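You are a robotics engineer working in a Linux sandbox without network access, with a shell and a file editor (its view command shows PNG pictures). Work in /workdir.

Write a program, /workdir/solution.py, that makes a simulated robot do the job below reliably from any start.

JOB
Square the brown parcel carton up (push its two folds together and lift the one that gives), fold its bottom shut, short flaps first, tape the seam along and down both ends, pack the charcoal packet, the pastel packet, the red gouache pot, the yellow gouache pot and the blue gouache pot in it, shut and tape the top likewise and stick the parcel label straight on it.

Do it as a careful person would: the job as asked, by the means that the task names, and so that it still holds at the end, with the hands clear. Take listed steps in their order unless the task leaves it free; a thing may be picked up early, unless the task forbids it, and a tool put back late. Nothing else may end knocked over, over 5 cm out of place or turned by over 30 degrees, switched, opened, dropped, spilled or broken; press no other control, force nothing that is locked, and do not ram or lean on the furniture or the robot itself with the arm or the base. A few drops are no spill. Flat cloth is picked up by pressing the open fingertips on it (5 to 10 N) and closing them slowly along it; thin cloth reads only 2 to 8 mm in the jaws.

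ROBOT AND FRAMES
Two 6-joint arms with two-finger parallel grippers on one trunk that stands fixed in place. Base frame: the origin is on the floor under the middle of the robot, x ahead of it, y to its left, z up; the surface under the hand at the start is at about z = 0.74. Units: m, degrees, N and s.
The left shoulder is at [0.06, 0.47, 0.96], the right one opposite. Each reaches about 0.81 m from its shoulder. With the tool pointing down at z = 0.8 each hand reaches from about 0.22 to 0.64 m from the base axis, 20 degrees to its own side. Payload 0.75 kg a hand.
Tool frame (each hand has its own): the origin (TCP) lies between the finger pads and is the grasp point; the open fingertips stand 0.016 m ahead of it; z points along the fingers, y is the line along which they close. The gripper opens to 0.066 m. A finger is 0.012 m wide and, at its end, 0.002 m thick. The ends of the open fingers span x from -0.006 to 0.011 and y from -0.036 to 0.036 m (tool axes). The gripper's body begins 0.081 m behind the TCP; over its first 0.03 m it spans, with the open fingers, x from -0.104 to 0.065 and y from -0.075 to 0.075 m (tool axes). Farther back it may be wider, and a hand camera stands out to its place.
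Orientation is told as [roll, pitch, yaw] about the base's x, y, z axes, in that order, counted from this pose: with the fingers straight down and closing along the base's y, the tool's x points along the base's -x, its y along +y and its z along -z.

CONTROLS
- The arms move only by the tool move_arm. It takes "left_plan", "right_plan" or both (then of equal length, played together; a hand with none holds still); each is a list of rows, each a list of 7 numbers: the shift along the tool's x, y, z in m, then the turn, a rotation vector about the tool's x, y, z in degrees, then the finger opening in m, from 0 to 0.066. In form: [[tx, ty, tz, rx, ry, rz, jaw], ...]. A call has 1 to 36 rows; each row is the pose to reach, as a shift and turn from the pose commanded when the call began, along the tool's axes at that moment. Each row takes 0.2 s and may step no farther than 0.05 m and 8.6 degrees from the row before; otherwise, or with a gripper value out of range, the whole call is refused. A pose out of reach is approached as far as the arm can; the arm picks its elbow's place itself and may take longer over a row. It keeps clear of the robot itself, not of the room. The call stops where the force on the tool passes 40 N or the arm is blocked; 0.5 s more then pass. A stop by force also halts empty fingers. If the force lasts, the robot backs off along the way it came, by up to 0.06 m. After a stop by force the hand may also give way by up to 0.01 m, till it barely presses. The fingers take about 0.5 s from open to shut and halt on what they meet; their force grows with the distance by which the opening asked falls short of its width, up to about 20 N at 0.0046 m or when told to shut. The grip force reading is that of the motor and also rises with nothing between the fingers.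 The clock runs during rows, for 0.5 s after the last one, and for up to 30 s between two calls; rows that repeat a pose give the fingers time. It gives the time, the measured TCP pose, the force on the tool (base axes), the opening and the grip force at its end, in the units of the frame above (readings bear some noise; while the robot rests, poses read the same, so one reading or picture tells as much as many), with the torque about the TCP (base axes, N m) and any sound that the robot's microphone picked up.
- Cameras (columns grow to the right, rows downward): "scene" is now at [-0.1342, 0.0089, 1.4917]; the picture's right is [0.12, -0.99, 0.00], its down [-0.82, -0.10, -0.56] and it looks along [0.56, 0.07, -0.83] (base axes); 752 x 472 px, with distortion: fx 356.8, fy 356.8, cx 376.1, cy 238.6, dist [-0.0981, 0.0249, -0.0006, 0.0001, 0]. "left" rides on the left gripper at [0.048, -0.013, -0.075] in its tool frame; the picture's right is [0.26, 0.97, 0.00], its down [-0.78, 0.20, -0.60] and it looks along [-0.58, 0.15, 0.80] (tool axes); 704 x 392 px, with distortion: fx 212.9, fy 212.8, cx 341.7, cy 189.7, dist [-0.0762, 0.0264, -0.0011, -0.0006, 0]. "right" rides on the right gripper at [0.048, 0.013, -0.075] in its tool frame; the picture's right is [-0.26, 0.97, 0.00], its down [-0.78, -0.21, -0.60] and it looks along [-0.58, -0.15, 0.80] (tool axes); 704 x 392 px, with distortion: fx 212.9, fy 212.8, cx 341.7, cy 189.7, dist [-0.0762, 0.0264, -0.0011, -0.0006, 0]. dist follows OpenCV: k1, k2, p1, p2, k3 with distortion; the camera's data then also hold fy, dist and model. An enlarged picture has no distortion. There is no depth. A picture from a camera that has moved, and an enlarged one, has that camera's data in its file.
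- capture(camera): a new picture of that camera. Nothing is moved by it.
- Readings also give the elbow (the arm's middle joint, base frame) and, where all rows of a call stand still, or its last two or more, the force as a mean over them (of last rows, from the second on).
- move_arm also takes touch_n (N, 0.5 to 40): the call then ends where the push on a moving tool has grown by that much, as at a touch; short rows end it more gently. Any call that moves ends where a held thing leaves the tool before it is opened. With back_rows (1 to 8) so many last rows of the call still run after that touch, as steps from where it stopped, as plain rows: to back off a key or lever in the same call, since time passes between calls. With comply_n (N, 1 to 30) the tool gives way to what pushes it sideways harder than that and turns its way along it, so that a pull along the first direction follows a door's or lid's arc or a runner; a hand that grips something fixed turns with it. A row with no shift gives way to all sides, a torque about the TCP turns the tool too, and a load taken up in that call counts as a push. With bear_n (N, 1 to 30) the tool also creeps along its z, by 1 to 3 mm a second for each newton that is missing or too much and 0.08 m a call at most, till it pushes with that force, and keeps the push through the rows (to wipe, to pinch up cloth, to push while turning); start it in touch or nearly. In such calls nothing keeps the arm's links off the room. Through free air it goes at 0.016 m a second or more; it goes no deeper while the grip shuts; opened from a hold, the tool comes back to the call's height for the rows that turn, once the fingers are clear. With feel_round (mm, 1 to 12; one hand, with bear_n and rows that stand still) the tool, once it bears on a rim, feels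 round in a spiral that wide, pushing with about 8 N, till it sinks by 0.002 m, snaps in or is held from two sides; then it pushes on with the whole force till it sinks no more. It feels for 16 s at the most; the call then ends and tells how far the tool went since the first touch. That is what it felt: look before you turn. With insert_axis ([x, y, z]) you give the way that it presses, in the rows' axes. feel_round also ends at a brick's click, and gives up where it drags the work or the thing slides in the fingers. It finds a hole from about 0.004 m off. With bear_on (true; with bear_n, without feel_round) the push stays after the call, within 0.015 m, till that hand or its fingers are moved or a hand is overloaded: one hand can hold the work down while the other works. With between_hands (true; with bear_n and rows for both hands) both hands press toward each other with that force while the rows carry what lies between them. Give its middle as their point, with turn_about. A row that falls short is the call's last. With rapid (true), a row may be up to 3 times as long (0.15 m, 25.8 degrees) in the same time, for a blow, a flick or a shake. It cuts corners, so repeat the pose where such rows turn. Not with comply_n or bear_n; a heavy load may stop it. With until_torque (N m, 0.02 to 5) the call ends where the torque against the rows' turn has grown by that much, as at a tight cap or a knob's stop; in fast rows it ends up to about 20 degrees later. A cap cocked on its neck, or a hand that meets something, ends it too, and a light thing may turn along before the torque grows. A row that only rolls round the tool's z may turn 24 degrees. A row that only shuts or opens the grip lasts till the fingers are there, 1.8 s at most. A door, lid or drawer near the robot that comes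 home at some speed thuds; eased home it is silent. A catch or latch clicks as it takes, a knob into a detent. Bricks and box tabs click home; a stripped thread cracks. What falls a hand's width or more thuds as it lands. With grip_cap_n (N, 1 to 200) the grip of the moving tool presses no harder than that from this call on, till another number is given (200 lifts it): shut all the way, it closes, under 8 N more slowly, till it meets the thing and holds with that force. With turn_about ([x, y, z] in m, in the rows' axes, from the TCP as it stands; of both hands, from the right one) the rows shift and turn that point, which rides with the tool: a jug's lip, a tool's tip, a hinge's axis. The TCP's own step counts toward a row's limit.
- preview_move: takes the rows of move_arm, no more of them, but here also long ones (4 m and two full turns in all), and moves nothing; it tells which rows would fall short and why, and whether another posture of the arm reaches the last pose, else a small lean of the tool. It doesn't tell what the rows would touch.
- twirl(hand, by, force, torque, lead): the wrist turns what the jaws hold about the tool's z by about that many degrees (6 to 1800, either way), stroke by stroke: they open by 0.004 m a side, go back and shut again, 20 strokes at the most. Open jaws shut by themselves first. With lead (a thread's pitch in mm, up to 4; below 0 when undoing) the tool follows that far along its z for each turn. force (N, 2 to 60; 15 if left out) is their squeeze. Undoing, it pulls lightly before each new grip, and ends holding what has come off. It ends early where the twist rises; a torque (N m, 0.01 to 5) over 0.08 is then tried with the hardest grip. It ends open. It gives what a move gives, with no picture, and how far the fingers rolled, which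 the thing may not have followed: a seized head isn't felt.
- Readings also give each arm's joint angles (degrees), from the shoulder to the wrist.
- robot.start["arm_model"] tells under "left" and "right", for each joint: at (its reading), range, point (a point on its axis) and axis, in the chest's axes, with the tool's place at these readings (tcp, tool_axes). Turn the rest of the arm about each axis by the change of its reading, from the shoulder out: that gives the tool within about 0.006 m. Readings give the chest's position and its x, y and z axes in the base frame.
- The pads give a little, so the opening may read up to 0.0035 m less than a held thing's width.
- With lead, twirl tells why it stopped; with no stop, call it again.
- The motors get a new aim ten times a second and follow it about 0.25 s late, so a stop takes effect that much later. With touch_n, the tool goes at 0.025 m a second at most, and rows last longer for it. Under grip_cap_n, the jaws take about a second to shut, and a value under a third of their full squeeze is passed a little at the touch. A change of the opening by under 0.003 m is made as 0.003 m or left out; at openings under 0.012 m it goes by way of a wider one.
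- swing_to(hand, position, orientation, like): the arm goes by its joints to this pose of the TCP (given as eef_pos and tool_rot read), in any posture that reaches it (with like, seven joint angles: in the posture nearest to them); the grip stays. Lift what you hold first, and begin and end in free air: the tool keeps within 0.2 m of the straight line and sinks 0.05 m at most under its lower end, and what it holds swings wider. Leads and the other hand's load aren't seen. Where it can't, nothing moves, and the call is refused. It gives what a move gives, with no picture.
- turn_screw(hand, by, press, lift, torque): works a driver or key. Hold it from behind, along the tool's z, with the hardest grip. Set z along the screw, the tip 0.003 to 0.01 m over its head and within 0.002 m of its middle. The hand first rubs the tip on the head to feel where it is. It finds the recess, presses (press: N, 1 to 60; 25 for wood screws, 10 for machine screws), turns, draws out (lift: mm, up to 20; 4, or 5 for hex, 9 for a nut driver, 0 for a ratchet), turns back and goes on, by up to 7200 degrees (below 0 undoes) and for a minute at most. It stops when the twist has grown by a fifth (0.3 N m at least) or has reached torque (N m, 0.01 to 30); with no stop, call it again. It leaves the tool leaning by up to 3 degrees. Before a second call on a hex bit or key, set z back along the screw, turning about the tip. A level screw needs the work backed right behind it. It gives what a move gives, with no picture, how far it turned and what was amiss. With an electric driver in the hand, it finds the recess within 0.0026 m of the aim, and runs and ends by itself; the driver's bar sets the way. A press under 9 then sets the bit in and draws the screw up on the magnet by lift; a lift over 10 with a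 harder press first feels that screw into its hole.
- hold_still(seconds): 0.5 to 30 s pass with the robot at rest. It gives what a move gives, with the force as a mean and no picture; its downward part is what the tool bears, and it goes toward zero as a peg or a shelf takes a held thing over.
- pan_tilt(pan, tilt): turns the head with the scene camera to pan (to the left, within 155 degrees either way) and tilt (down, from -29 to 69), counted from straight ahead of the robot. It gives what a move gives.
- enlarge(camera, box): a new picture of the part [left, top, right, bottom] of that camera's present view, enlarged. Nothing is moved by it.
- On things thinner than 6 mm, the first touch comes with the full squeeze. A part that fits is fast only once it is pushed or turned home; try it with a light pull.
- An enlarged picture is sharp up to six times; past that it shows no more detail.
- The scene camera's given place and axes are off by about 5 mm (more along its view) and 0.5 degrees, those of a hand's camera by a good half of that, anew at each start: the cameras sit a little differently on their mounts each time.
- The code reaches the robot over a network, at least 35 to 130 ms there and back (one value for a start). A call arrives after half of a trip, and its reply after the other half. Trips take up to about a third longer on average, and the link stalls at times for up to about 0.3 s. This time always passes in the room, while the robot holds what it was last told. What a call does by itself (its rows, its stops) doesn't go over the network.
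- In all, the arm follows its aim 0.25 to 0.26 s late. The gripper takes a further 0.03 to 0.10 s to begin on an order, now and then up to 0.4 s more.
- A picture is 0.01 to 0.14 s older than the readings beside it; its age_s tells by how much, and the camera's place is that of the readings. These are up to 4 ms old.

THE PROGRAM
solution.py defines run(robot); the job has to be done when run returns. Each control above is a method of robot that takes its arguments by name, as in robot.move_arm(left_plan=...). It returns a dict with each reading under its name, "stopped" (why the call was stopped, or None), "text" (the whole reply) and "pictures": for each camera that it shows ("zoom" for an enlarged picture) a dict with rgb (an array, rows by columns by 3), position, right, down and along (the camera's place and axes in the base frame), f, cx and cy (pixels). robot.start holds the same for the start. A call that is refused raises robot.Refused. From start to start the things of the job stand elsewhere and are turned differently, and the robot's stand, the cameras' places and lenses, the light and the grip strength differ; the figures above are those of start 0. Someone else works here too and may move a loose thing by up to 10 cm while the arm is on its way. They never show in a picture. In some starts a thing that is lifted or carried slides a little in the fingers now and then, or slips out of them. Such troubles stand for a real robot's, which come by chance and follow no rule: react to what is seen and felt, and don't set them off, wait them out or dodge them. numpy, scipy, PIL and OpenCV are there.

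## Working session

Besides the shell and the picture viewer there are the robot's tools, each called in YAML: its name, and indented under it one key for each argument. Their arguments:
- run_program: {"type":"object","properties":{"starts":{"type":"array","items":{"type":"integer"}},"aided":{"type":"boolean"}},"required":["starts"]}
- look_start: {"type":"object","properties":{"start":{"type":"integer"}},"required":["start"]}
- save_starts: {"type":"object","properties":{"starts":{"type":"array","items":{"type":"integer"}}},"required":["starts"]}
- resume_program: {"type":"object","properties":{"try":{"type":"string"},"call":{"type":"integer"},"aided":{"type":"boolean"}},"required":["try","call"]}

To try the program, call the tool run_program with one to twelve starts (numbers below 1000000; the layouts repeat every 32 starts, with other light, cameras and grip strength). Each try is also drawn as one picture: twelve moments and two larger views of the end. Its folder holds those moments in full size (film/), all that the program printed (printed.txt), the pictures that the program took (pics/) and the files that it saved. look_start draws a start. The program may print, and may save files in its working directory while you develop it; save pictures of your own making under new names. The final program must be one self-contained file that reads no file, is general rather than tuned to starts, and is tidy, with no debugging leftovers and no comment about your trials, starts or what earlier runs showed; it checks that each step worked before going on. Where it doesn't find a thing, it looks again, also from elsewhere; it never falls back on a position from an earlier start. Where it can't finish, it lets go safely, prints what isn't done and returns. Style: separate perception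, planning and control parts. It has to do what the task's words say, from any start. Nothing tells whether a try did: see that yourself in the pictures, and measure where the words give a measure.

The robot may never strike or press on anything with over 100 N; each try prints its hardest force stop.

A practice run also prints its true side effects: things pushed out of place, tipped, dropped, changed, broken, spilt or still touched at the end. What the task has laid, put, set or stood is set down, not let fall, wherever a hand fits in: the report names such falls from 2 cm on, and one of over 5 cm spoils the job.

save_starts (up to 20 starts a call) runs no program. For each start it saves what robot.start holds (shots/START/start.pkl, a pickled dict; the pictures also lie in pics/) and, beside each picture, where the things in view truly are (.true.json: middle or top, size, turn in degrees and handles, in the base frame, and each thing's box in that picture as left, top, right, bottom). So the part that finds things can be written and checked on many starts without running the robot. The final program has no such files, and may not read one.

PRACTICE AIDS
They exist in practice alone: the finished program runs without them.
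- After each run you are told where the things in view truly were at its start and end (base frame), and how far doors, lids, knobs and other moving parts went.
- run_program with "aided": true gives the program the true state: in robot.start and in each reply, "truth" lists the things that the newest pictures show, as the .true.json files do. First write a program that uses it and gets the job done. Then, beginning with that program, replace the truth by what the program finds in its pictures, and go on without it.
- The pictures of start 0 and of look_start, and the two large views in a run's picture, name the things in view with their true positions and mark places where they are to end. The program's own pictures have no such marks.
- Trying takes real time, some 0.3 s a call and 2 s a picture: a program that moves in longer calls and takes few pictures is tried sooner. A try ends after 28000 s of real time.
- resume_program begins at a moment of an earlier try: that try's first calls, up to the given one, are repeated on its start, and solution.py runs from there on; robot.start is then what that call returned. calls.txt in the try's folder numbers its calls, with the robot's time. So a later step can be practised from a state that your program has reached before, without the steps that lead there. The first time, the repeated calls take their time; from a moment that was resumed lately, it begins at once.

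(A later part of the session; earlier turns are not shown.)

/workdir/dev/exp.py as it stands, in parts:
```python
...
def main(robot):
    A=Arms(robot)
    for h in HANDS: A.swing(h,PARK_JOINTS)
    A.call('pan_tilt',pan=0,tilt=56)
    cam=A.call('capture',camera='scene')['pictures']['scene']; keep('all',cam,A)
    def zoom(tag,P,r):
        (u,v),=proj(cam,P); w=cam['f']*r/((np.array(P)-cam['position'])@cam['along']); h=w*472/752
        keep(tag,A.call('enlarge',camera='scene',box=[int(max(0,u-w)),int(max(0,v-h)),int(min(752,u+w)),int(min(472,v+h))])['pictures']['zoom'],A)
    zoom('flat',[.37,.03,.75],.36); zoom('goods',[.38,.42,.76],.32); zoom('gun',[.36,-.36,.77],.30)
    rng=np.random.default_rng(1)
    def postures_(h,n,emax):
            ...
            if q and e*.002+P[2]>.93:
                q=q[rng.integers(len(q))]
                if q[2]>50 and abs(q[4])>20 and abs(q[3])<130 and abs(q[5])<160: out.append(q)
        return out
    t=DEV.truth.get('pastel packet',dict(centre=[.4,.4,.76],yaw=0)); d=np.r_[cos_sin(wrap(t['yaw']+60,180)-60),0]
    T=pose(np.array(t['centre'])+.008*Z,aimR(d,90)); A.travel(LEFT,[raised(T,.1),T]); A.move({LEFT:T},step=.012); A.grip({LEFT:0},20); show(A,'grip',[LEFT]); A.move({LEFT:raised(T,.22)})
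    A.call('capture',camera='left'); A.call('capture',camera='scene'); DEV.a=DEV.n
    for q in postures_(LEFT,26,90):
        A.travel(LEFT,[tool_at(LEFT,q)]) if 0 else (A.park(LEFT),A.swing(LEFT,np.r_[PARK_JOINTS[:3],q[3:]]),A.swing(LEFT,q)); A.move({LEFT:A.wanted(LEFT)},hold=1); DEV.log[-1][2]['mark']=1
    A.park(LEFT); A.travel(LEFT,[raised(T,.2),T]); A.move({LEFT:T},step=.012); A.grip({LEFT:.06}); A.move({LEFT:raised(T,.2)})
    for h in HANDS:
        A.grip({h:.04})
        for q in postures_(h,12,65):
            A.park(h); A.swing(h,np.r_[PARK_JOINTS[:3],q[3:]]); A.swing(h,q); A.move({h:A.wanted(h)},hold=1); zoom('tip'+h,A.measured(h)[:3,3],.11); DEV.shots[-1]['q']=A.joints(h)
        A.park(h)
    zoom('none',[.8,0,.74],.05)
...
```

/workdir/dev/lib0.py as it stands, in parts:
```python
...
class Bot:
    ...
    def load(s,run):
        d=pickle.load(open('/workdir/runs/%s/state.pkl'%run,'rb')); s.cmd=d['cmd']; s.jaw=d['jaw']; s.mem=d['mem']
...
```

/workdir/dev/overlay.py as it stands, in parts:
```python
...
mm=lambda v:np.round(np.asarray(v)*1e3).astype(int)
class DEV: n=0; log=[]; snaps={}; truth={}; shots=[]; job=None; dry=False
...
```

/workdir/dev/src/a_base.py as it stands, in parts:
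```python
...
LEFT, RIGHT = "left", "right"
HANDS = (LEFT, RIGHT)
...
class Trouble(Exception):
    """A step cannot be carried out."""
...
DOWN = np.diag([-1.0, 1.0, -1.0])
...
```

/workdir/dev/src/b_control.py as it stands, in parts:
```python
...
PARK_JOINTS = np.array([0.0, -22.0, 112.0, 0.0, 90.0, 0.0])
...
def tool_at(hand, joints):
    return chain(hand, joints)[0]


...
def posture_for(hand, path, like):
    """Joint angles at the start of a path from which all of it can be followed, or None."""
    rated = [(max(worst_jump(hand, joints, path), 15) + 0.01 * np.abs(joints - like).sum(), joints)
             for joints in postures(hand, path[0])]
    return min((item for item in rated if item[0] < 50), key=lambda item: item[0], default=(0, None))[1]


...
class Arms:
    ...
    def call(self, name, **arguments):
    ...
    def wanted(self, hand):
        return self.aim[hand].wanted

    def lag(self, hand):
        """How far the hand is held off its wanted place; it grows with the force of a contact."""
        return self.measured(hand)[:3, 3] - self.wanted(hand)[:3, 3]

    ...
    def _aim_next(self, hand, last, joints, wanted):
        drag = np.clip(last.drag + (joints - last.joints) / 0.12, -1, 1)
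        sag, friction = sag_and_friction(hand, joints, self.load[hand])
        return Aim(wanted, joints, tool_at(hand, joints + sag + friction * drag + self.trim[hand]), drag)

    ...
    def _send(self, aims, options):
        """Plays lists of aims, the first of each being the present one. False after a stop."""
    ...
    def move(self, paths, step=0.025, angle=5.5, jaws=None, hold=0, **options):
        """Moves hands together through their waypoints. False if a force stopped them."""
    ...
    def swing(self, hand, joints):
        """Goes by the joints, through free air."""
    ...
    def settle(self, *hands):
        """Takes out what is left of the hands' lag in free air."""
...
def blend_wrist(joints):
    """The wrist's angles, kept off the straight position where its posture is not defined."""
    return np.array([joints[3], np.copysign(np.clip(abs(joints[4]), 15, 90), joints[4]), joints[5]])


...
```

```bash
cd /workdir && cat dev/src/a_base.py dev/src/b_control.py
```

```text
"""Squares a flat carton up, tapes its bottom, packs it, tapes its top and labels it.

Parts: measures, geometry, control (Arms), perception (Eyes), planning (hand poses) and the job.
Lengths are in metres and angles in degrees. Poses are 4 x 4 matrices in the base frame.
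"""
import itertools
from dataclasses import dataclass, field

import cv2
import numpy as np
from scipy.ndimage import map_coordinates
from scipy.optimize import least_squares
from scipy.spatial.transform import Rotation

# ======================================================================================
# Measures
# ======================================================================================

TABLE_Z = 0.74
LEFT, RIGHT = "left", "right"
HANDS = (LEFT, RIGHT)
JAW_OPEN = 0.066
FULL_GRIP = 200

# Carton frame: origin amid the walls, x along the seam, z toward the flaps being worked on.
LENGTH, WIDTH, WALL, FLAP, CARD = 0.24, 0.17, 0.10, 0.085, 0.004
END = LENGTH / 2 + CARD                 # outer face of an end wall
SIDE = WIDTH / 2 + CARD                 # outer face of a long wall
LID = 0.053                             # outer face of the shut long flaps
SHORT_HINGE, LONG_HINGE = 0.047, 0.051  # heights of the flaps' creases
FLAT_HALF = (LENGTH + WIDTH) / 2        # from the middle of the flat carton to a fold

# Gun frame, as it lies: x from the handle to the roller, z up.
GUN_Z = 0.029
GUN_ROLLER = np.array([0.1415, -0.0505, 0.0])
GUN_ROLL = np.array([0.036, 0.0085, 0.0])
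GUN_HOLD = np.array([-0.050, -0.0155, -0.006])
GUN_WEIGHT_AT = np.array([0.02, 0.0, 0.0])
ROLLER_RADIUS, ROLL_RADIUS, HANDLE_WIDTH = 0.012, 0.054, 0.022

LABEL_LENGTH, LABEL_WIDTH, LABEL_Z = 0.114, 0.076, 0.075


class Trouble(Exception):
    """A step cannot be carried out."""


# ======================================================================================
# Geometry
# ======================================================================================

X, Y, Z = np.eye(3)
DOWN = np.diag([-1.0, 1.0, -1.0])


def unit(vector):
    vector = np.asarray(vector, float)
    return vector / np.linalg.norm(vector)


def cos_sin(angle):
    return np.cos(np.radians(angle)), np.sin(np.radians(angle))


def turn(axis, angle):
    return Rotation.from_rotvec(unit(axis) * np.radians(angle)).as_matrix()


def turn_vector(rotation):
    return np.degrees(Rotation.from_matrix(rotation).as_rotvec())


def wrap(angle, period=360):
    return (angle + period / 2) % period - period / 2


def pose(position, rotation=np.eye(3)):
    matrix = np.eye(4)
    matrix[:3, :3], matrix[:3, 3] = rotation, position
    return matrix


def level(x, y, z, yaw):
    return pose([x, y, z], turn(Z, yaw))


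def yaw_of(frame):
    return np.degrees(np.arctan2(frame[1, 0], frame[0, 0]))


def invert(frame):
    return pose(-frame[:3, :3].T @ frame[:3, 3], frame[:3, :3].T)


def place(frame, points):
    """Points given in a frame, in that frame's parent."""
    return np.asarray(points, float) @ frame[:3, :3].T + frame[:3, 3]


def shifted(frame, offset):
    return pose(frame[:3, 3] + offset, frame[:3, :3])


def raised(frame, height):
    return shifted(frame, height * Z)


def backed(tool, distance):
    return shifted(tool, -distance * tool[:3, 2])


def blend(first, second, share):
    change = Rotation.from_matrix(first[:3, :3].T @ second[:3, :3]).as_rotvec()
    return pose(first[:3, 3] * (1 - share) + second[:3, 3] * share,
                first[:3, :3] @ Rotation.from_rotvec(share * change).as_matrix())


def apart(first, second):
    """Distance and angle between two poses."""
    change = invert(first) @ second
    return np.linalg.norm(change[:3, 3]), np.linalg.norm(turn_vector(change[:3, :3]))


def tool_axes(pointing, closing):
    z = unit(pointing)
    y = unit(closing - z * (closing @ z))
    return np.column_stack([np.cross(y, z), y, z])


# ======================================================================================
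# Control: arm model
# ======================================================================================

SHOULDER = {LEFT: np.array([0.06, 0.47, 0.96]), RIGHT: np.array([0.06, -0.47, 0.96])}
MIRROR = {LEFT: -1, RIGHT: 1}
UPPER_ARM, FOREARM, HAND = np.array([0.06, 0.0, 0.3]), 0.3, 0.2
JOINT_LOW = np.array([-174, -103, 3, -174, -104, -174])
JOINT_HIGH = np.array([174, 69, 177, 174, 125, 174])
FLANGE = np.column_stack([-Z, Y, X])
PARK_JOINTS = np.array([0.0, -22.0, 112.0, 0.0, 90.0, 0.0])


def chain(hand, joints):
    """The tool pose, and a point on and the direction of each joint's axis."""
    side, shoulder = MIRROR[hand], SHOULDER[hand]
    waist = turn(Z, side * joints[0])
    upper = waist @ turn(Y, joints[1])
    elbow = shoulder + upper @ UPPER_ARM
    fore = upper @ turn(Y, joints[2] - 90)
    wrist = elbow + FOREARM * fore[:, 0]
    rolled = fore @ turn(X, side * joints[3])
    bent = rolled @ turn(Y, joints[4])
    flange = bent @ turn(X, side * joints[5])
    points = np.array([shoulder, shoulder, elbow, elbow, wrist, wrist])
    axes = np.array([side * Z, waist[:, 1], waist[:, 1], side * fore[:, 0], rolled[:, 1], side * bent[:, 0]])
    return pose(wrist + HAND * flange[:, 0], flange @ FLANGE), points, axes


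def tool_at(hand, joints):
    return chain(hand, joints)[0]


def postures(hand, tool):
    """The elbow-up joint angles within range that reach a tool pose."""
    side = MIRROR[hand]
    wrist = tool[:3, 3] - HAND * tool[:3, 2] - SHOULDER[hand]
    out, span, upper = np.hypot(*wrist[:2]), np.linalg.norm(wrist), np.linalg.norm(UPPER_ARM)
    cosine = (upper ** 2 + span ** 2 - FOREARM ** 2) / (2 * upper * span)
    if abs(cosine) > 1:
        return []
    waist = np.degrees(np.arctan2(wrist[1], wrist[0]))
    rise = np.arctan2(wrist[2], out) + np.arccos(cosine)
    shoulder = np.degrees(np.arctan2(UPPER_ARM[2], UPPER_ARM[0]) - rise)
    droop = -np.degrees(np.arctan2(wrist[2] - upper * np.sin(rise), out - upper * np.cos(rise)))
    local = (turn(Z, waist) @ turn(Y, droop)).T @ tool[:3, :3] @ FLANGE.T
    roll = np.degrees(np.arctan2(local[1, 0], -local[2, 0]))
    bend = np.degrees(np.arccos(np.clip(local[0, 0], -1, 1)))
    rest = (turn(X, roll) @ turn(Y, bend)).T @ local
    twist = np.degrees(np.arctan2(rest[2, 1], rest[1, 1]))
    arm = [side * waist, shoulder, droop - shoulder + 90]
    found = [np.array(arm + [side * wrap(roll + flip), sign * bend, side * wrap(twist + flip)])
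             for flip, sign in ((0, 1), (180, -1))]
    return [joints for joints in found if (joints >= JOINT_LOW).all() and (joints <= JOINT_HIGH).all()]


def nearest_posture(hand, tool, like):
    return min(postures(hand, tool), key=lambda joints: np.abs(joints - like).sum(), default=None)


def subdivide(paths, step, angle):
    """Waypoint lists of equal length, cut into equally many small steps."""
    fine = {hand: [] for hand in paths}
    for index in range(1, len(next(iter(paths.values())))):
        gaps = np.array([apart(path[index - 1], path[index]) for path in paths.values()])
        count = max(1, int(np.ceil((gaps / [step, angle]).max() - 1e-6)))
        for hand, path in paths.items():
            fine[hand] += [blend(path[index - 1], path[index], (i + 1) / count) for i in range(count)]
    return fine


def worst_jump(hand, joints, path):
    """The largest joint step while following a path from a posture."""
    worst = 0.0
    for tool in subdivide({hand: [path[0]] + list(path)}, 0.02, 5)[hand]:
        following = nearest_posture(hand, tool, joints)
        if following is None:
            return np.inf
        worst, joints = max(worst, np.abs(following - joints).max()), following
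    return worst


def posture_for(hand, path, like):
    """Joint angles at the start of a path from which all of it can be followed, or None."""
    rated = [(max(worst_jump(hand, joints, path), 15) + 0.01 * np.abs(joints - like).sum(), joints)
             for joints in postures(hand, path[0])]
    return min((item for item in rated if item[0] < 50), key=lambda item: item[0], default=(0, None))[1]


def sag_and_friction(hand, joints, load):
    """By how much each soft joint sinks under gravity, and trails behind when it turns."""
    tool, points, axes = chain(hand, joints)
    shoulder, elbow, wrist = points[::2]

    def lever(point):
        return -np.cross(axes, point - points)[:, 2]

    torque = (0.8 * lever((shoulder + elbow) / 2) * [1, 1, 0, 0, 0, 0]
              + 0.7 * lever((elbow + wrist) / 2) * [1, 1, 1, 0, 0, 0]
              + lever(0.55 * wrist + 0.45 * tool[:3, 3]) + load[0] * lever(place(tool, load[1])))
    sag = torque * [0, -1.56, -0.57, -4.76, -2.75, 0] + [0, -0.13, -0.15, 0, 0, 0]
    return sag, np.abs(torque) * [0, 0.46, 0.61, 0, 0, 0] + [0.17, 0.64, 0.18, 0.17, 0.25, 0.17]


# ======================================================================================
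# Control: moving the arms
# ======================================================================================

NO_LOAD = (0.0, np.zeros(3))
MAX_ROWS, ROW_STEP, ROW_ANGLE = 36, 0.048, 8.3


@dataclass
class Aim:
    """Where a hand is meant to be, and the command that brings its soft joints there."""
    wanted: np.ndarray
    joints: np.ndarray
    command: np.ndarray
    drag: np.ndarray = field(default_factory=lambda: np.zeros(6))


class Arms:
    """Moves the hands along wanted poses, making up for the joints' sag and friction."""

    def __init__(self, robot):
        self.robot = robot
        self.reading = robot.start
        self.sounds = []
        self.load = {hand: NO_LOAD for hand in HANDS}
        self.trim = {hand: np.zeros(6) for hand in HANDS}
        self.jaw = {hand: min(self.width(hand), JAW_OPEN) for hand in HANDS}
        self.aim = {hand: self._aim_here(hand) for hand in HANDS}

    def call(self, name, **arguments):
        try:
            reply = getattr(self.robot, name)(**arguments)
        except self.robot.Refused as refusal:
            raise Trouble(f"{name} was refused: {refusal}") from refusal
        if "left_eef_pos" in reply:
            self.reading = reply
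        self.sounds += [sound.strip() for sound in str(reply.get("heard") or "").split(",") if sound]
        return reply

    def measured(self, hand):
        rotation = Rotation.from_euler("xyz", self.reading[hand + "_tool_rot"], degrees=True)
        return pose(self.reading[hand + "_eef_pos"], rotation.as_matrix() @ DOWN)

    def joints(self, hand):
        return np.delete(self.reading[hand + "_joint angles"], 2)

    def width(self, hand):
        return self.reading[hand + "_grip_width"]

    def wanted(self, hand):
        return self.aim[hand].wanted

    def lag(self, hand):
        """How far the hand is held off its wanted place; it grows with the force of a contact."""
        return self.measured(hand)[:3, 3] - self.wanted(hand)[:3, 3]

    def _aim_here(self, hand):
        here = self.measured(hand)
        joints = nearest_posture(hand, here, self.joints(hand))
        return Aim(here, self.joints(hand) if joints is None else joints, here)

    def _aim_next(self, hand, last, joints, wanted):
        drag = np.clip(last.drag + (joints - last.joints) / 0.12, -1, 1)
        sag, friction = sag_and_friction(hand, joints, self.load[hand])
        return Aim(wanted, joints, tool_at(hand, joints + sag + friction * drag + self.trim[hand]), drag)

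    def _aims_along(self, hand, path):
        aims = [self.aim[hand]]
        for wanted in path:
            joints = nearest_posture(hand, wanted, aims[-1].joints)
            if joints is None or np.abs(joints - aims[-1].joints).max() > 100:
                raise Trouble(f"the {hand} hand cannot reach {wanted[:3, 3].round(2)}")
            aims.append(self._aim_next(hand, aims[-1], joints, wanted))
        return aims

    def _send(self, aims, options):
        """Plays lists of aims, the first of each being the present one. False after a stop."""
        commands = subdivide({hand: [aim.command for aim in aims[hand]] for hand in aims}, ROW_STEP, ROW_ANGLE)
        origins = {hand: aims[hand][0].command for hand in aims}
        count = len(next(iter(commands.values())))
        for part in np.array_split(np.arange(count), -(-count // MAX_ROWS)):
            plans = {}
            for hand in aims:
                changes = [invert(origins[hand]) @ commands[hand][index] for index in part]
                plans[hand + "_plan"] = [[*change[:3, 3].tolist(), *turn_vector(change[:3, :3]).tolist(),
                                          float(self.jaw[hand])] for change in changes]
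                origins[hand] = commands[hand][part[-1]]
            if self.call("move_arm", **plans, **options)["stopped"]:
                self.aim.update({hand: self._aim_here(hand) for hand in aims})
                return False
        self.aim.update({hand: aims[hand][-1] for hand in aims})
        return True

    def move(self, paths, step=0.025, angle=5.5, jaws=None, hold=0, **options):
        """Moves hands together through their waypoints. False if a force stopped them."""
        paths = {hand: [path] if isinstance(path, np.ndarray) else list(path) for hand, path in paths.items()}
        count = max(map(len, paths.values()), default=1)
        for hand, opening in (jaws or {}).items():
            self.jaw[hand] = opening
            paths.setdefault(hand, [self.wanted(hand)] * count)
        fine = subdivide({hand: [self.wanted(hand)] + path for hand, path in paths.items()}, step, angle)
        return self._send({hand: self._aims_along(hand, path + path[-1:] * hold) for hand, path in fine.items()},
                          options)

    def follow(self, paths, tries=3, **options):
        """As move, but after a stop it goes on from the nearest part of the paths."""
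        paths = {hand: [path] if isinstance(path, np.ndarray) else list(path) for hand, path in paths.items()}
        paths = subdivide({hand: [self.wanted(hand)] + path for hand, path in paths.items()},
                          options.get("step", 0.025), options.get("angle", 5.5))
        for _ in range(tries):
            if self.move(paths, **options):
                return
            gaps = sum(np.array([apart(self.measured(hand), tool) for tool in path]) @ [1, 0.003]
                       for hand, path in paths.items())
            paths = {hand: path[int(np.argmin(gaps)):] for hand, path in paths.items()}
        raise Trouble("something is in the way of the hands")

    def grip(self, jaws, force=None):
        options = {} if force is None else {"grip_cap_n": force}
        self.move({}, jaws=jaws, hold=3 if force is None else 7, **options)

    def wait(self, seconds):
        self.call("hold_still", seconds=seconds)

    def swing(self, hand, joints):
        """Goes by the joints, through free air."""
        for _ in range(3):
            aim = self._aim_next(hand, self.aim[hand], joints, tool_at(hand, joints))
            angles = Rotation.from_matrix(aim.command[:3, :3] @ DOWN).as_euler("xyz", degrees=True)
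            reply = self.call("swing_to", hand=hand, position=aim.command[:3, 3].tolist(),
                              orientation=angles.tolist(), like=np.insert(joints, 2, 0).tolist())
            self.aim[hand] = self._aim_here(hand) if reply["stopped"] else aim
            if not reply["stopped"]:
                return
        raise Trouble(f"the {hand} arm is blocked")

    def park(self, hand):
        """Takes a hand that is clear of things out of the camera's view."""
        joints = self.aim[hand].joints
        if np.abs(joints[:3] - PARK_JOINTS[:3]).max() > 5:
            self.swing(hand, np.r_[PARK_JOINTS[:3], blend_wrist(joints)])

    def travel(self, hand, path):
        """Goes to the start of a path in a posture that suits all of it."""
        now = self.aim[hand].joints
        joints = posture_for(hand, path, now)
        if joints is None:
            raise Trouble(f"the {hand} hand has no posture for {path[0][:3, 3].round(2)}")
        if not swing_is_high(hand, now, joints):
            self.park(hand)
            if not swing_is_high(hand, self.aim[hand].joints, joints):
                self.swing(hand, np.r_[PARK_JOINTS[:3], blend_wrist(joints)])
        self.swing(hand, joints)

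    def settle(self, *hands):
        """Takes out what is left of the hands' lag in free air."""
        for hand in hands:
            joints = nearest_posture(hand, self.measured(hand), self.aim[hand].joints)
            if joints is not None:
                self.trim[hand] = np.clip(self.trim[hand] + self.aim[hand].joints - joints, -3, 3)
        self.move({hand: self.wanted(hand) for hand in hands}, hold=1)


def blend_wrist(joints):
    """The wrist's angles, kept off the straight position where its posture is not defined."""
    return np.array([joints[3], np.copysign(np.clip(abs(joints[4]), 15, 90), joints[4]), joints[5]])


def swing_is_high(hand, first, second):
    """Whether the fingertips stay about as high on the way as at its lower end, or off the work area."""
    tips = np.array([tool_at(hand, first + share * (second - first))[:3, 3] for share in np.linspace(0, 1, 13)])
    floor = np.where(np.abs(tips[:, 1]) > 0.3, 0.93, 1.05)
    return bool((tips[:, 2] > np.minimum(floor, min(tips[0, 2], tips[-1, 2]) - 0.01)).all())
```

```bash
cd /workdir && cat dev/overlay.py dev/build.py dev/ds.py dev/last.sh dev/dry.py
```

```text
# ---- DEV OVERLAY ----
import sys,pickle,glob,copy,traceback,time,os
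np.set_printoptions(precision=3,suppress=True,linewidth=200)
mm=lambda v:np.round(np.asarray(v)*1e3).astype(int)
class DEV: n=0; log=[]; snaps={}; truth={}; shots=[]; job=None; dry=False
_call=Arms.call
def _dcall(s,name,**kw):
    r=_call(s,name,**kw); DEV.n+=1
    for t in r.get('truth',[]): DEV.truth[t['name'].replace('brown parcel ','')]=t
    DEV.now={t['name'].replace('brown parcel ',''):t for t in r.get('truth',[])}
    DEV.log.append((DEV.n,name,{k:v for k,v in kw.items() if 'plan' not in k},{k:v for k,v in r.items() if k not in('pictures','text')},{h:s.aim[h].wanted for h in HANDS}))
    if r.get('stopped'): print(f'  [{DEV.n}] STOP',r['stopped'][:70])
    if r.get('heard') and 'rip' not in r['heard']: print(f'  [{DEV.n}] heard',r['heard'])
    return r
Arms.call=_dcall
def show(arms,tag,hs=HANDS):
    print(f'[{DEV.n}] {tag}',' | '.join(f"{h[0]} p{mm(arms.measured(h)[:3,3])} e{mm(arms.lag(h))} w{arms.width(h)*1e3:.0f} q{arms.joints(h).round().astype(int)}" for h in hs))
def angles(*keys):
    print('   T',' '.join(sorted('%s=%d'%(''.join(w[0] for w in n.split()[1:]),t['now']) for n,t in DEV.now.items() if 'now' in t and (not keys or any(k in n for k in keys)))))
def keep(tag,pic,arms,**extra):
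    DEV.shots.append(dict(tag=tag,n=DEV.n,pic={**pic,'rgb':cv2.imencode('.png',pic['rgb'])[1]},truth=copy.deepcopy(DEV.truth),now=copy.deepcopy(DEV.now),tool={h:arms.measured(h) for h in HANDS},width={h:arms.width(h) for h in HANDS},**extra))
def snap(name):
    j=DEV.job; r=j.arms.robot; j.arms.robot=None; j.arms.reading={k:v for k,v in j.arms.reading.items() if k!='pictures'}
    DEV.snaps[name]=(DEV.n,pickle.dumps((j.__dict__ if not hasattr(j,'eyes') else {k:v for k,v in j.__dict__.items() if k not in('arms','eyes')},{k:(v if k!='aim' else {h:a.__dict__ for h,a in v.items()}) for k,v in j.arms.__dict__.items()},{k:v for k,v in getattr(j,'eyes',j).__dict__.items() if k!='arms'},DEV.truth)))
    j.arms.robot=r; print(f'== {name} @{DEV.n} t={j.arms.reading.get("t")}')
def restore(run,name):
    DEV.snaps=pickle.load(open(glob.glob('/workdir/runs/%03d_*/snap.pkl'%run)[0],'rb')); DEV.n,blob=DEV.snaps[name]; jd,ad,ed,DEV.truth=pickle.loads(blob); j=DEV.job
    r=j.arms.robot; j.__dict__.update(jd); ad['aim']={h:Aim(**a) for h,a in ad['aim'].items()}; j.arms.__dict__.update(ad); j.arms.robot=r; j.eyes.__dict__.update(ed); DEV.now=dict(DEV.truth)
def dev_run(robot,main):
    sys.stdout=open('out.txt','w',buffering=1); DEV.dry=getattr(robot,'dry',False)
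    try: main(robot)
    except Exception: print(traceback.format_exc()[-700:])
    finally:
        pickle.dump(DEV.log,open('log.pkl','wb')); pickle.dump(DEV.snaps,open('snap.pkl','wb')); pickle.dump(DEV.shots,open('shots.pkl','wb'))
"""build.py [dev 'python lines for the overlay config']  -> /workdir/solution.py"""
import sys,glob
src=''.join(open(f).read() for f in sorted(glob.glob('/workdir/dev/src/*.py')))
if len(sys.argv)>1:
    src+='\n\n'+open('/workdir/dev/overlay.py').read()+'\n'+open('/workdir/dev/exp.py').read()
open('/workdir/solution.py','w').write(src.rstrip()+'\n')
import sys,glob,pickle,cv2,numpy as np,os
sys.dont_write_bytecode=True
for f in sorted(glob.glob('/workdir/dev/src/*.py')): exec(compile(open(f).read(),f,'exec'))
np.set_printoptions(precision=3,suppress=True,linewidth=200)
mm=lambda v:np.round(np.asarray(v)*1e3).astype(int)
def folders(run): return sorted(glob.glob('/workdir/runs/%03d_*'%run),key=lambda d:int(d.split('start')[-1]))
def shots(run,tag=None,start=None):
    out=[]
    for d in folders(run):
        st=int(d.split('start')[-1])
        if start is not None and st not in np.atleast_1d(start) or not os.path.exists(d+'/shots.pkl'): continue
        for s in pickle.load(open(d+'/shots.pkl','rb')):
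            if tag is None or s['tag'].startswith(tag):
                s['pic']['rgb']=cv2.imdecode(s['pic']['rgb'],1); s['start']=st; s['run']=run; out.append(s)
    return out
def tile(ims,cols,scale=1,labels=None,out='/workdir/dev/a.png'):
    h,w=ims[0].shape[:2]; w,h=int(w*scale),int(h*scale); I=[]
    for i,im in enumerate(ims):
        im=cv2.resize(np.ascontiguousarray(im[:,:,::-1] if im.ndim==3 else np.dstack([im]*3)),(w,h),interpolation=cv2.INTER_AREA)
        if labels: cv2.putText(im,str(labels[i]),(3,14),0,.5,(0,0,0),3); cv2.putText(im,str(labels[i]),(3,14),0,.5,(0,255,255),1)
        I.append(im)
    I+=[np.zeros_like(I[0])]*(-len(I)%cols); cv2.imwrite(out,np.vstack([np.hstack(I[i:i+cols]) for i in range(0,len(I),cols)]))
def sheet(S,cols,scale): tile([s['pic']['rgb'] for s in S],cols,scale,['%d %s %d'%(s['start'],s['tag'],s['n']) for s in S])
def proj(c,P):
    P=np.atleast_2d(P)-c['position']; z=P@c['along']; x=P@c['right']/z; y=P@c['down']/z
    k1,k2,p1,p2,k3=c.get('dist',[0]*5); r=x*x+y*y; g=1+k1*r+k2*r*r
    return np.column_stack([c['f']*(x*g+2*p1*x*y+p2*(r+2*x*x))+c['cx'],c.get('fy',c['f'])*(y*g+p1*(r+2*y*y)+2*p2*x*y)+c['cy']])
def onz(c,uv,z):
    uv=np.atleast_2d(np.asarray(uv,float)); K=np.array([[c['f'],0,c['cx']],[0,c.get('fy',c['f']),c['cy']],[0,0,1]])
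    n=cv2.undistortPointsIter(uv.reshape(-1,1,2),K,np.asarray(c.get('dist',np.zeros(5)),float),None,None,(3,40,1e-8)).reshape(-1,2)
    d=n[:,:1]*c['right']+n[:,1:]*c['down']+c['along']; return c['position']+d*((z-c['position'][2])/d[:,2:])
def cuboid(t):
    s=np.array(t['size'])/2; return place(level(*t['centre'],t['yaw']),np.array(list(itertools.product(*[(-x,x) for x in s]))))
def nudged(c,v):
    R=Rotation.from_rotvec(v[3:]).as_matrix(); return {**c,'position':c['position']+v[:3],**{k:R@c[k] for k in('right','down','along')}}
def truecam(S):
    """camera correction from truth boxes"""
    obs=[]
    for s in S:
        H,W=s['pic']['rgb'].shape[:2]
        for n,t in s['now'].items():
            if 'box' in t and n in('charcoal packet','pastel packet','parcel label','parcel goods board','label feeder') and min(t['box'][:2])>2 and t['box'][2]<W-3 and t['box'][3]<H-3: obs.append((s['pic'],cuboid(t),np.array(t['box']),n))
    def res(v):
        o=[]
        for c,P,b,n in obs: p=proj(nudged(c,v),P); o.append(np.r_[p.min(0),p.max(0)]-b)
        return np.r_[np.ravel(o),v[:3]/.01,v[3:]/.02]
    r=least_squares(res,np.zeros(6),loss='cauchy',x_scale=.005); return r.x,r.fun[:-6].reshape(-1,4),[o[3] for o in obs]
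#!/bin/bash
# usage: last.sh [cols scale]  -> prints out.txt of newest run, tiles its pictures into dev/a.png
cd /workdir; R=$(ls -d runs/[0-9]* | sort -t/ -k2 -n | tail -1); echo $R; cut -c1-${W:-175} $R/out.txt | grep -E "${G:-.}"; tail -5 $R/printed.txt 2>/dev/null
F=$(ls $R/pics/*.png | grep -v '/000_' | grep -E "${PIC:-.}"); [ -n "$F" ] && python3 dev/tile.py dev/a.png ${1:-3} ${2:-0.66} $F
"""offline kinematic dry run of solution.py"""
import sys,os,pickle,numpy as np
sys.path.insert(0,'/workdir'); os.makedirs('/tmp/dry',exist_ok=True); os.chdir('/tmp/dry'); sys.dont_write_bytecode=True
import solution as S
from scipy.spatial.transform import Rotation as Rot
class Fake:
    dry=True
    class Refused(Exception): pass
    start=pickle.load(open('/workdir/shots/3/start.pkl','rb'))
    def __getattr__(s,name):
        def f(**kw):
            if name in('capture','enlarge'): p=s.start['pictures']; return dict(stopped=None,pictures={**p,'zoom':p['scene']})
            for k in('left_plan','right_plan'):
                if k in kw: assert len(kw[k])<=36
            return dict(stopped=None)
        return f
S.Arms.measured=(lambda o:lambda s,h:s.aim[h].wanted if hasattr(s,'aim') else o(s,h))(S.Arms.measured)
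S.Arms.joints=(lambda o:lambda s,h:s.aim[h].joints if hasattr(s,'aim') else o(s,h))(S.Arms.joints)
_al=S.Arms._aims_along
def al(s,h,path):
    a=_al(s,h,path); Q=np.array([x.joints for x in a]); j=abs(np.diff(Q,axis=0)).max()
    if j>22 or Q[:,2].min()<42: print(f'   ! {h} jump {j:.0f} q3min {Q[:,2].min():.0f} |q5|min {abs(Q[:,4]).min():.0f} line',[f.lineno for f in __import__('traceback').extract_stack() if f.filename.endswith('solution.py')][-4:-1])
    return a
S.Arms._aims_along=al
S.run(Fake()); sys.stdout=sys.__stdout__; print(open('out.txt').read())
```

```bash
cd /workdir && python3 - <<'E'
import pickle,glob
L=pickle.load(open('runs/043_start9/log.pkl','rb'))
for n,name,kw,r,w in L[-3:]:
    print(n,name,kw); 
r=L[-1][3]
print([k for k in r])
for t in r['truth']: print(t)
E
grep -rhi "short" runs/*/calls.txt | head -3
```

```text
12 capture {'camera': 'left'}
13 capture {'camera': 'scene'}
14 swing_to {'hand': 'left', 'position': [0.3485978872345852, 0.47098583430198504, 1.0732775841535194], 'orientation': [15.28290311661353, 0.1066772854887216, -90.07960541550872], 'like': [0.0, -22.0, 0.0, 112.0, -0.0, 75.87185262676881, -90.08968623877672]}
['stopped', 't', 'left_eef_pos', 'left_tool_rot', 'left_wrist_force', 'left_wrist_torque', 'left_grip_width', 'left_grip_force', 'left_joint angles', 'left_elbow', 'right_eef_pos', 'right_tool_rot', 'right_wrist_force', 'right_wrist_torque', 'right_grip_width', 'right_grip_force', 'right_joint angles', 'right_elbow', 'chest position', 'chest axes', 'head pan, tilt', 'truth']
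{'name': 'charcoal packet', 'centre': [0.316, 0.402, 0.76], 'size': [0.14, 0.045, 0.024], 'yaw': 75.0, 'tilt': 0, 'foot_top_z': [0.748, 0.772]}
{'name': 'brown parcel carton inside', 'top': [0.294, 0.105, 0.828], 'size': [0.228, 0.158], 'yaw': -90.0}
{'name': 'pastel packet', 'centre': [0.354, 0.467, 1.057], 'size': [0.085, 0.045, 0.022], 'yaw': 89.0, 'tilt': 14, 'foot_top_z': [1.04, 1.073]}
{'name': 'red gouache pot', 'centre': [0.569, 0.38, 0.774], 'size': [0.042, 0.042, 0.052], 'yaw': 75.0, 'tilt': 0, 'foot_top_z': [0.748, 0.8]}
{'name': 'yellow gouache pot', 'centre': [0.545, 0.293, 0.774], 'size': [0.042, 0.042, 0.052], 'yaw': 75.0, 'tilt': 0, 'foot_top_z': [0.748, 0.8]}
{'name': 'blue gouache pot', 'centre': [0.485, 0.356, 0.774], 'size': [0.042, 0.042, 0.052], 'yaw': 75.0, 'tilt': 0, 'foot_top_z': [0.748, 0.8]}
{'name': 'parcel label', 'centre': [0.481, -0.475, 0.815], 'size': [0.076, 0.114, 0.0], 'yaw': -80.0, 'tilt': 0, 'foot_top_z': [0.814, 0.816]}
{'name': 'parcel goods board', 'centre': [0.437, 0.369, 0.744], 'size': [0.17, 0.33, 0.008], 'yaw': 75.0, 'tilt': 0, 'foot_top_z': [0.74, 0.748]}
{'name': 'label feeder', 'centre': [0.507, -0.47, 0.777], 'size': [0.12, 0.118, 0.075], 'yaw': -80.0, 'tilt': 0, 'foot_top_z': [0.74, 0.815]}
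{'name': 'red tape gun', 'centre': [0.408, -0.287, 0.769], 'size': [0.307, 0.125, 0.058], 'yaw': 2.0, 'tilt': 0, 'foot_top_z': [0.74, 0.798], 'handles': [[0.316, -0.308, 0.769]]}
```

```bash
cd /workdir && python3 - <<'E'
s=open('dev/src/b_control.py').read()
i=s.index('    def swing(self, hand, joints):'); j=s.index('    def settle(self')
s=s[:i]+'''    def synchronise(self, hand):
        """Gives an absolute command near where the hand is, for the relative moves to count from."""
        joints = self.aim[hand].joints
        aim = self._aim_next(hand, self.aim[hand], joints, tool_at(hand, joints))
        angles = Rotation.from_matrix(aim.command[:3, :3] @ DOWN).as_euler("xyz", degrees=True)
        self.call("swing_to", hand=hand, position=aim.command[:3, 3].tolist(), orientation=angles.tolist(),
                  like=np.insert(joints, 2, 0).tolist())
        self.aim[hand] = aim

    def glide(self, hand, stations):
        """Goes by the joints through the given postures, in free air."""
        for _ in range(3):
            aims = [self.aim[hand]]
            for joints in joint_steps(aims[0].joints, stations):
                aims.append(self._aim_next(hand, aims[-1], joints, tool_at(hand, joints)))
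            if self._send({hand: aims}, {}):
                return
            steps = np.array([aim.joints for aim in aims])
            stations = steps[np.abs(steps - self.aim[hand].joints).sum(axis=1).argmin():]
        raise Trouble(f"the {hand} arm is blocked")

    def park(self, hand):
        """Takes a hand that is clear of things out of the camera's view."""
        joints = self.aim[hand].joints
        if np.abs(joints[:3] - PARK_JOINTS[:3]).max() > 5:
            self.glide(hand, way_between(hand, joints, parked(joints)))

    def travel(self, hand, path):
        """Goes to the start of a path in a posture that suits all of it."""
        now = self.aim[hand].joints
        joints = posture_for(hand, path, now)
        if joints is None:
            raise Trouble(f"the {hand} hand has no posture for {path[0][:3, 3].round(2)}")
        self.glide(hand, way_between(hand, now, joints))

'''+s[j:]
i=s.index('def blend_wrist(')
s=s[:i].rstrip()+'\n'
new='''def joint_steps(first, stations, angle=7):
    """Postures a few degrees apart on straight lines through the stations."""
    steps = []
    for begin, goal in zip([first] + list(stations), stations):
        count = max(1, int(np.ceil(np.abs(goal - begin).max() / angle)))
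        steps += list(np.linspace(begin, goal, count + 1)[1:])
    return steps


def parked(joints):
    """The parked arm with about the same wrist angles."""
    return np.r_[PARK_JOINTS[:3], joints[3], np.copysign(np.clip(abs(joints[4]), 20, 90), joints[4]), joints[5]]


def stays_high(hand, first, second):
    """Whether the fingertips stay about as high on the way as at its lower end, or above all things."""
    tips = np.array([tool_at(hand, joints)[:3, 3] for joints in np.linspace(first, second, 13)])
    floor = np.where(np.abs(tips[:, 1]) > 0.3, 0.93, 1.05)
    return bool((tips[:, 2] > np.minimum(floor, min(tips[0, 2], tips[-1, 2]) - 0.01)).all())


def way_between(hand, first, second):
    """Stations from one posture to another. The wrist bends through straight only in the parked arm."""
    if first[4] * second[4] > 0:
        direct = stays_high(hand, first, second) and np.abs(second - first)[3:].max() < 100
        return [second] if direct else [parked(first), parked(second), second]
    before = np.r_[PARK_JOINTS[:3], (first[3] + second[3]) / 2, np.copysign(20, first[4]), (first[5] + second[5]) / 2]
    return [parked(first), before, before * [1, 1, 1, 1, -1, 1], parked(second), second]


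def sag_and_friction('''
s=s.replace('def sag_and_friction(',new,1)
open('dev/src/b_control.py','w').write(s)
e=open('dev/exp.py').read()
e=e.replace("for h in HANDS: A.swing(h,PARK_JOINTS)","for h in HANDS: A.synchronise(h); A.glide(h,[PARK_JOINTS])")
e=e.replace("A.travel(LEFT,[tool_at(LEFT,q)]) if 0 else (A.park(LEFT),A.swing(LEFT,np.r_[PARK_JOINTS[:3],q[3:]]),A.swing(LEFT,q)); A.move({LEFT:A.wanted(LEFT)},hold=1); DEV.log[-1][2]['mark']=1",
 "A.glide(LEFT,way_between(LEFT,A.aim[LEFT].joints,q)); A.move({LEFT:A.wanted(LEFT)},hold=1); DEV.log[-1][2]['mark']=1; print(q.round(),(A.joints(LEFT)-q).round(1),mm(A.lag(LEFT)))")
e=e.replace("A.park(h); A.swing(h,np.r_[PARK_JOINTS[:3],q[3:]]); A.swing(h,q);","A.glide(h,way_between(h,A.aim[h].joints,q));")
open('dev/exp.py','w').write(e)
E
python3 dev/build.py dev && python3 dev/dry.py | tail -8
```

```text
[  17.   21.  117.   78.   81. -125.] [ 0.  0. -0.  0.  0.  0.] [0 0 0]
[18. 42. 80. 85. 84. 35.] [ 0. -0.  0.  0.  0. -0.] [0 0 0]
[ 26.  21. 134. -31. -58. 133.] [-0.  0. -0.  0.  0.  0.] [0 0 0]
[  39.   10.  115.   68.   29. -118.] [ 0.  0.  0.  0. -0. -0.] [0 0 0]
[  29.   20.  111. -127.  -40.   41.] [ 0.  0. -0.  0. -0.  0.] [0 0 0]
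[ 49.  10.  98.  11.  38. 138.] [ 0.  0.  0.  0. -0.  0.] [0 0 0]
[40. 32. 71. 56. 74. 64.] [ 0. -0.  0.  0. -0. -0.] [0 0 0]
```

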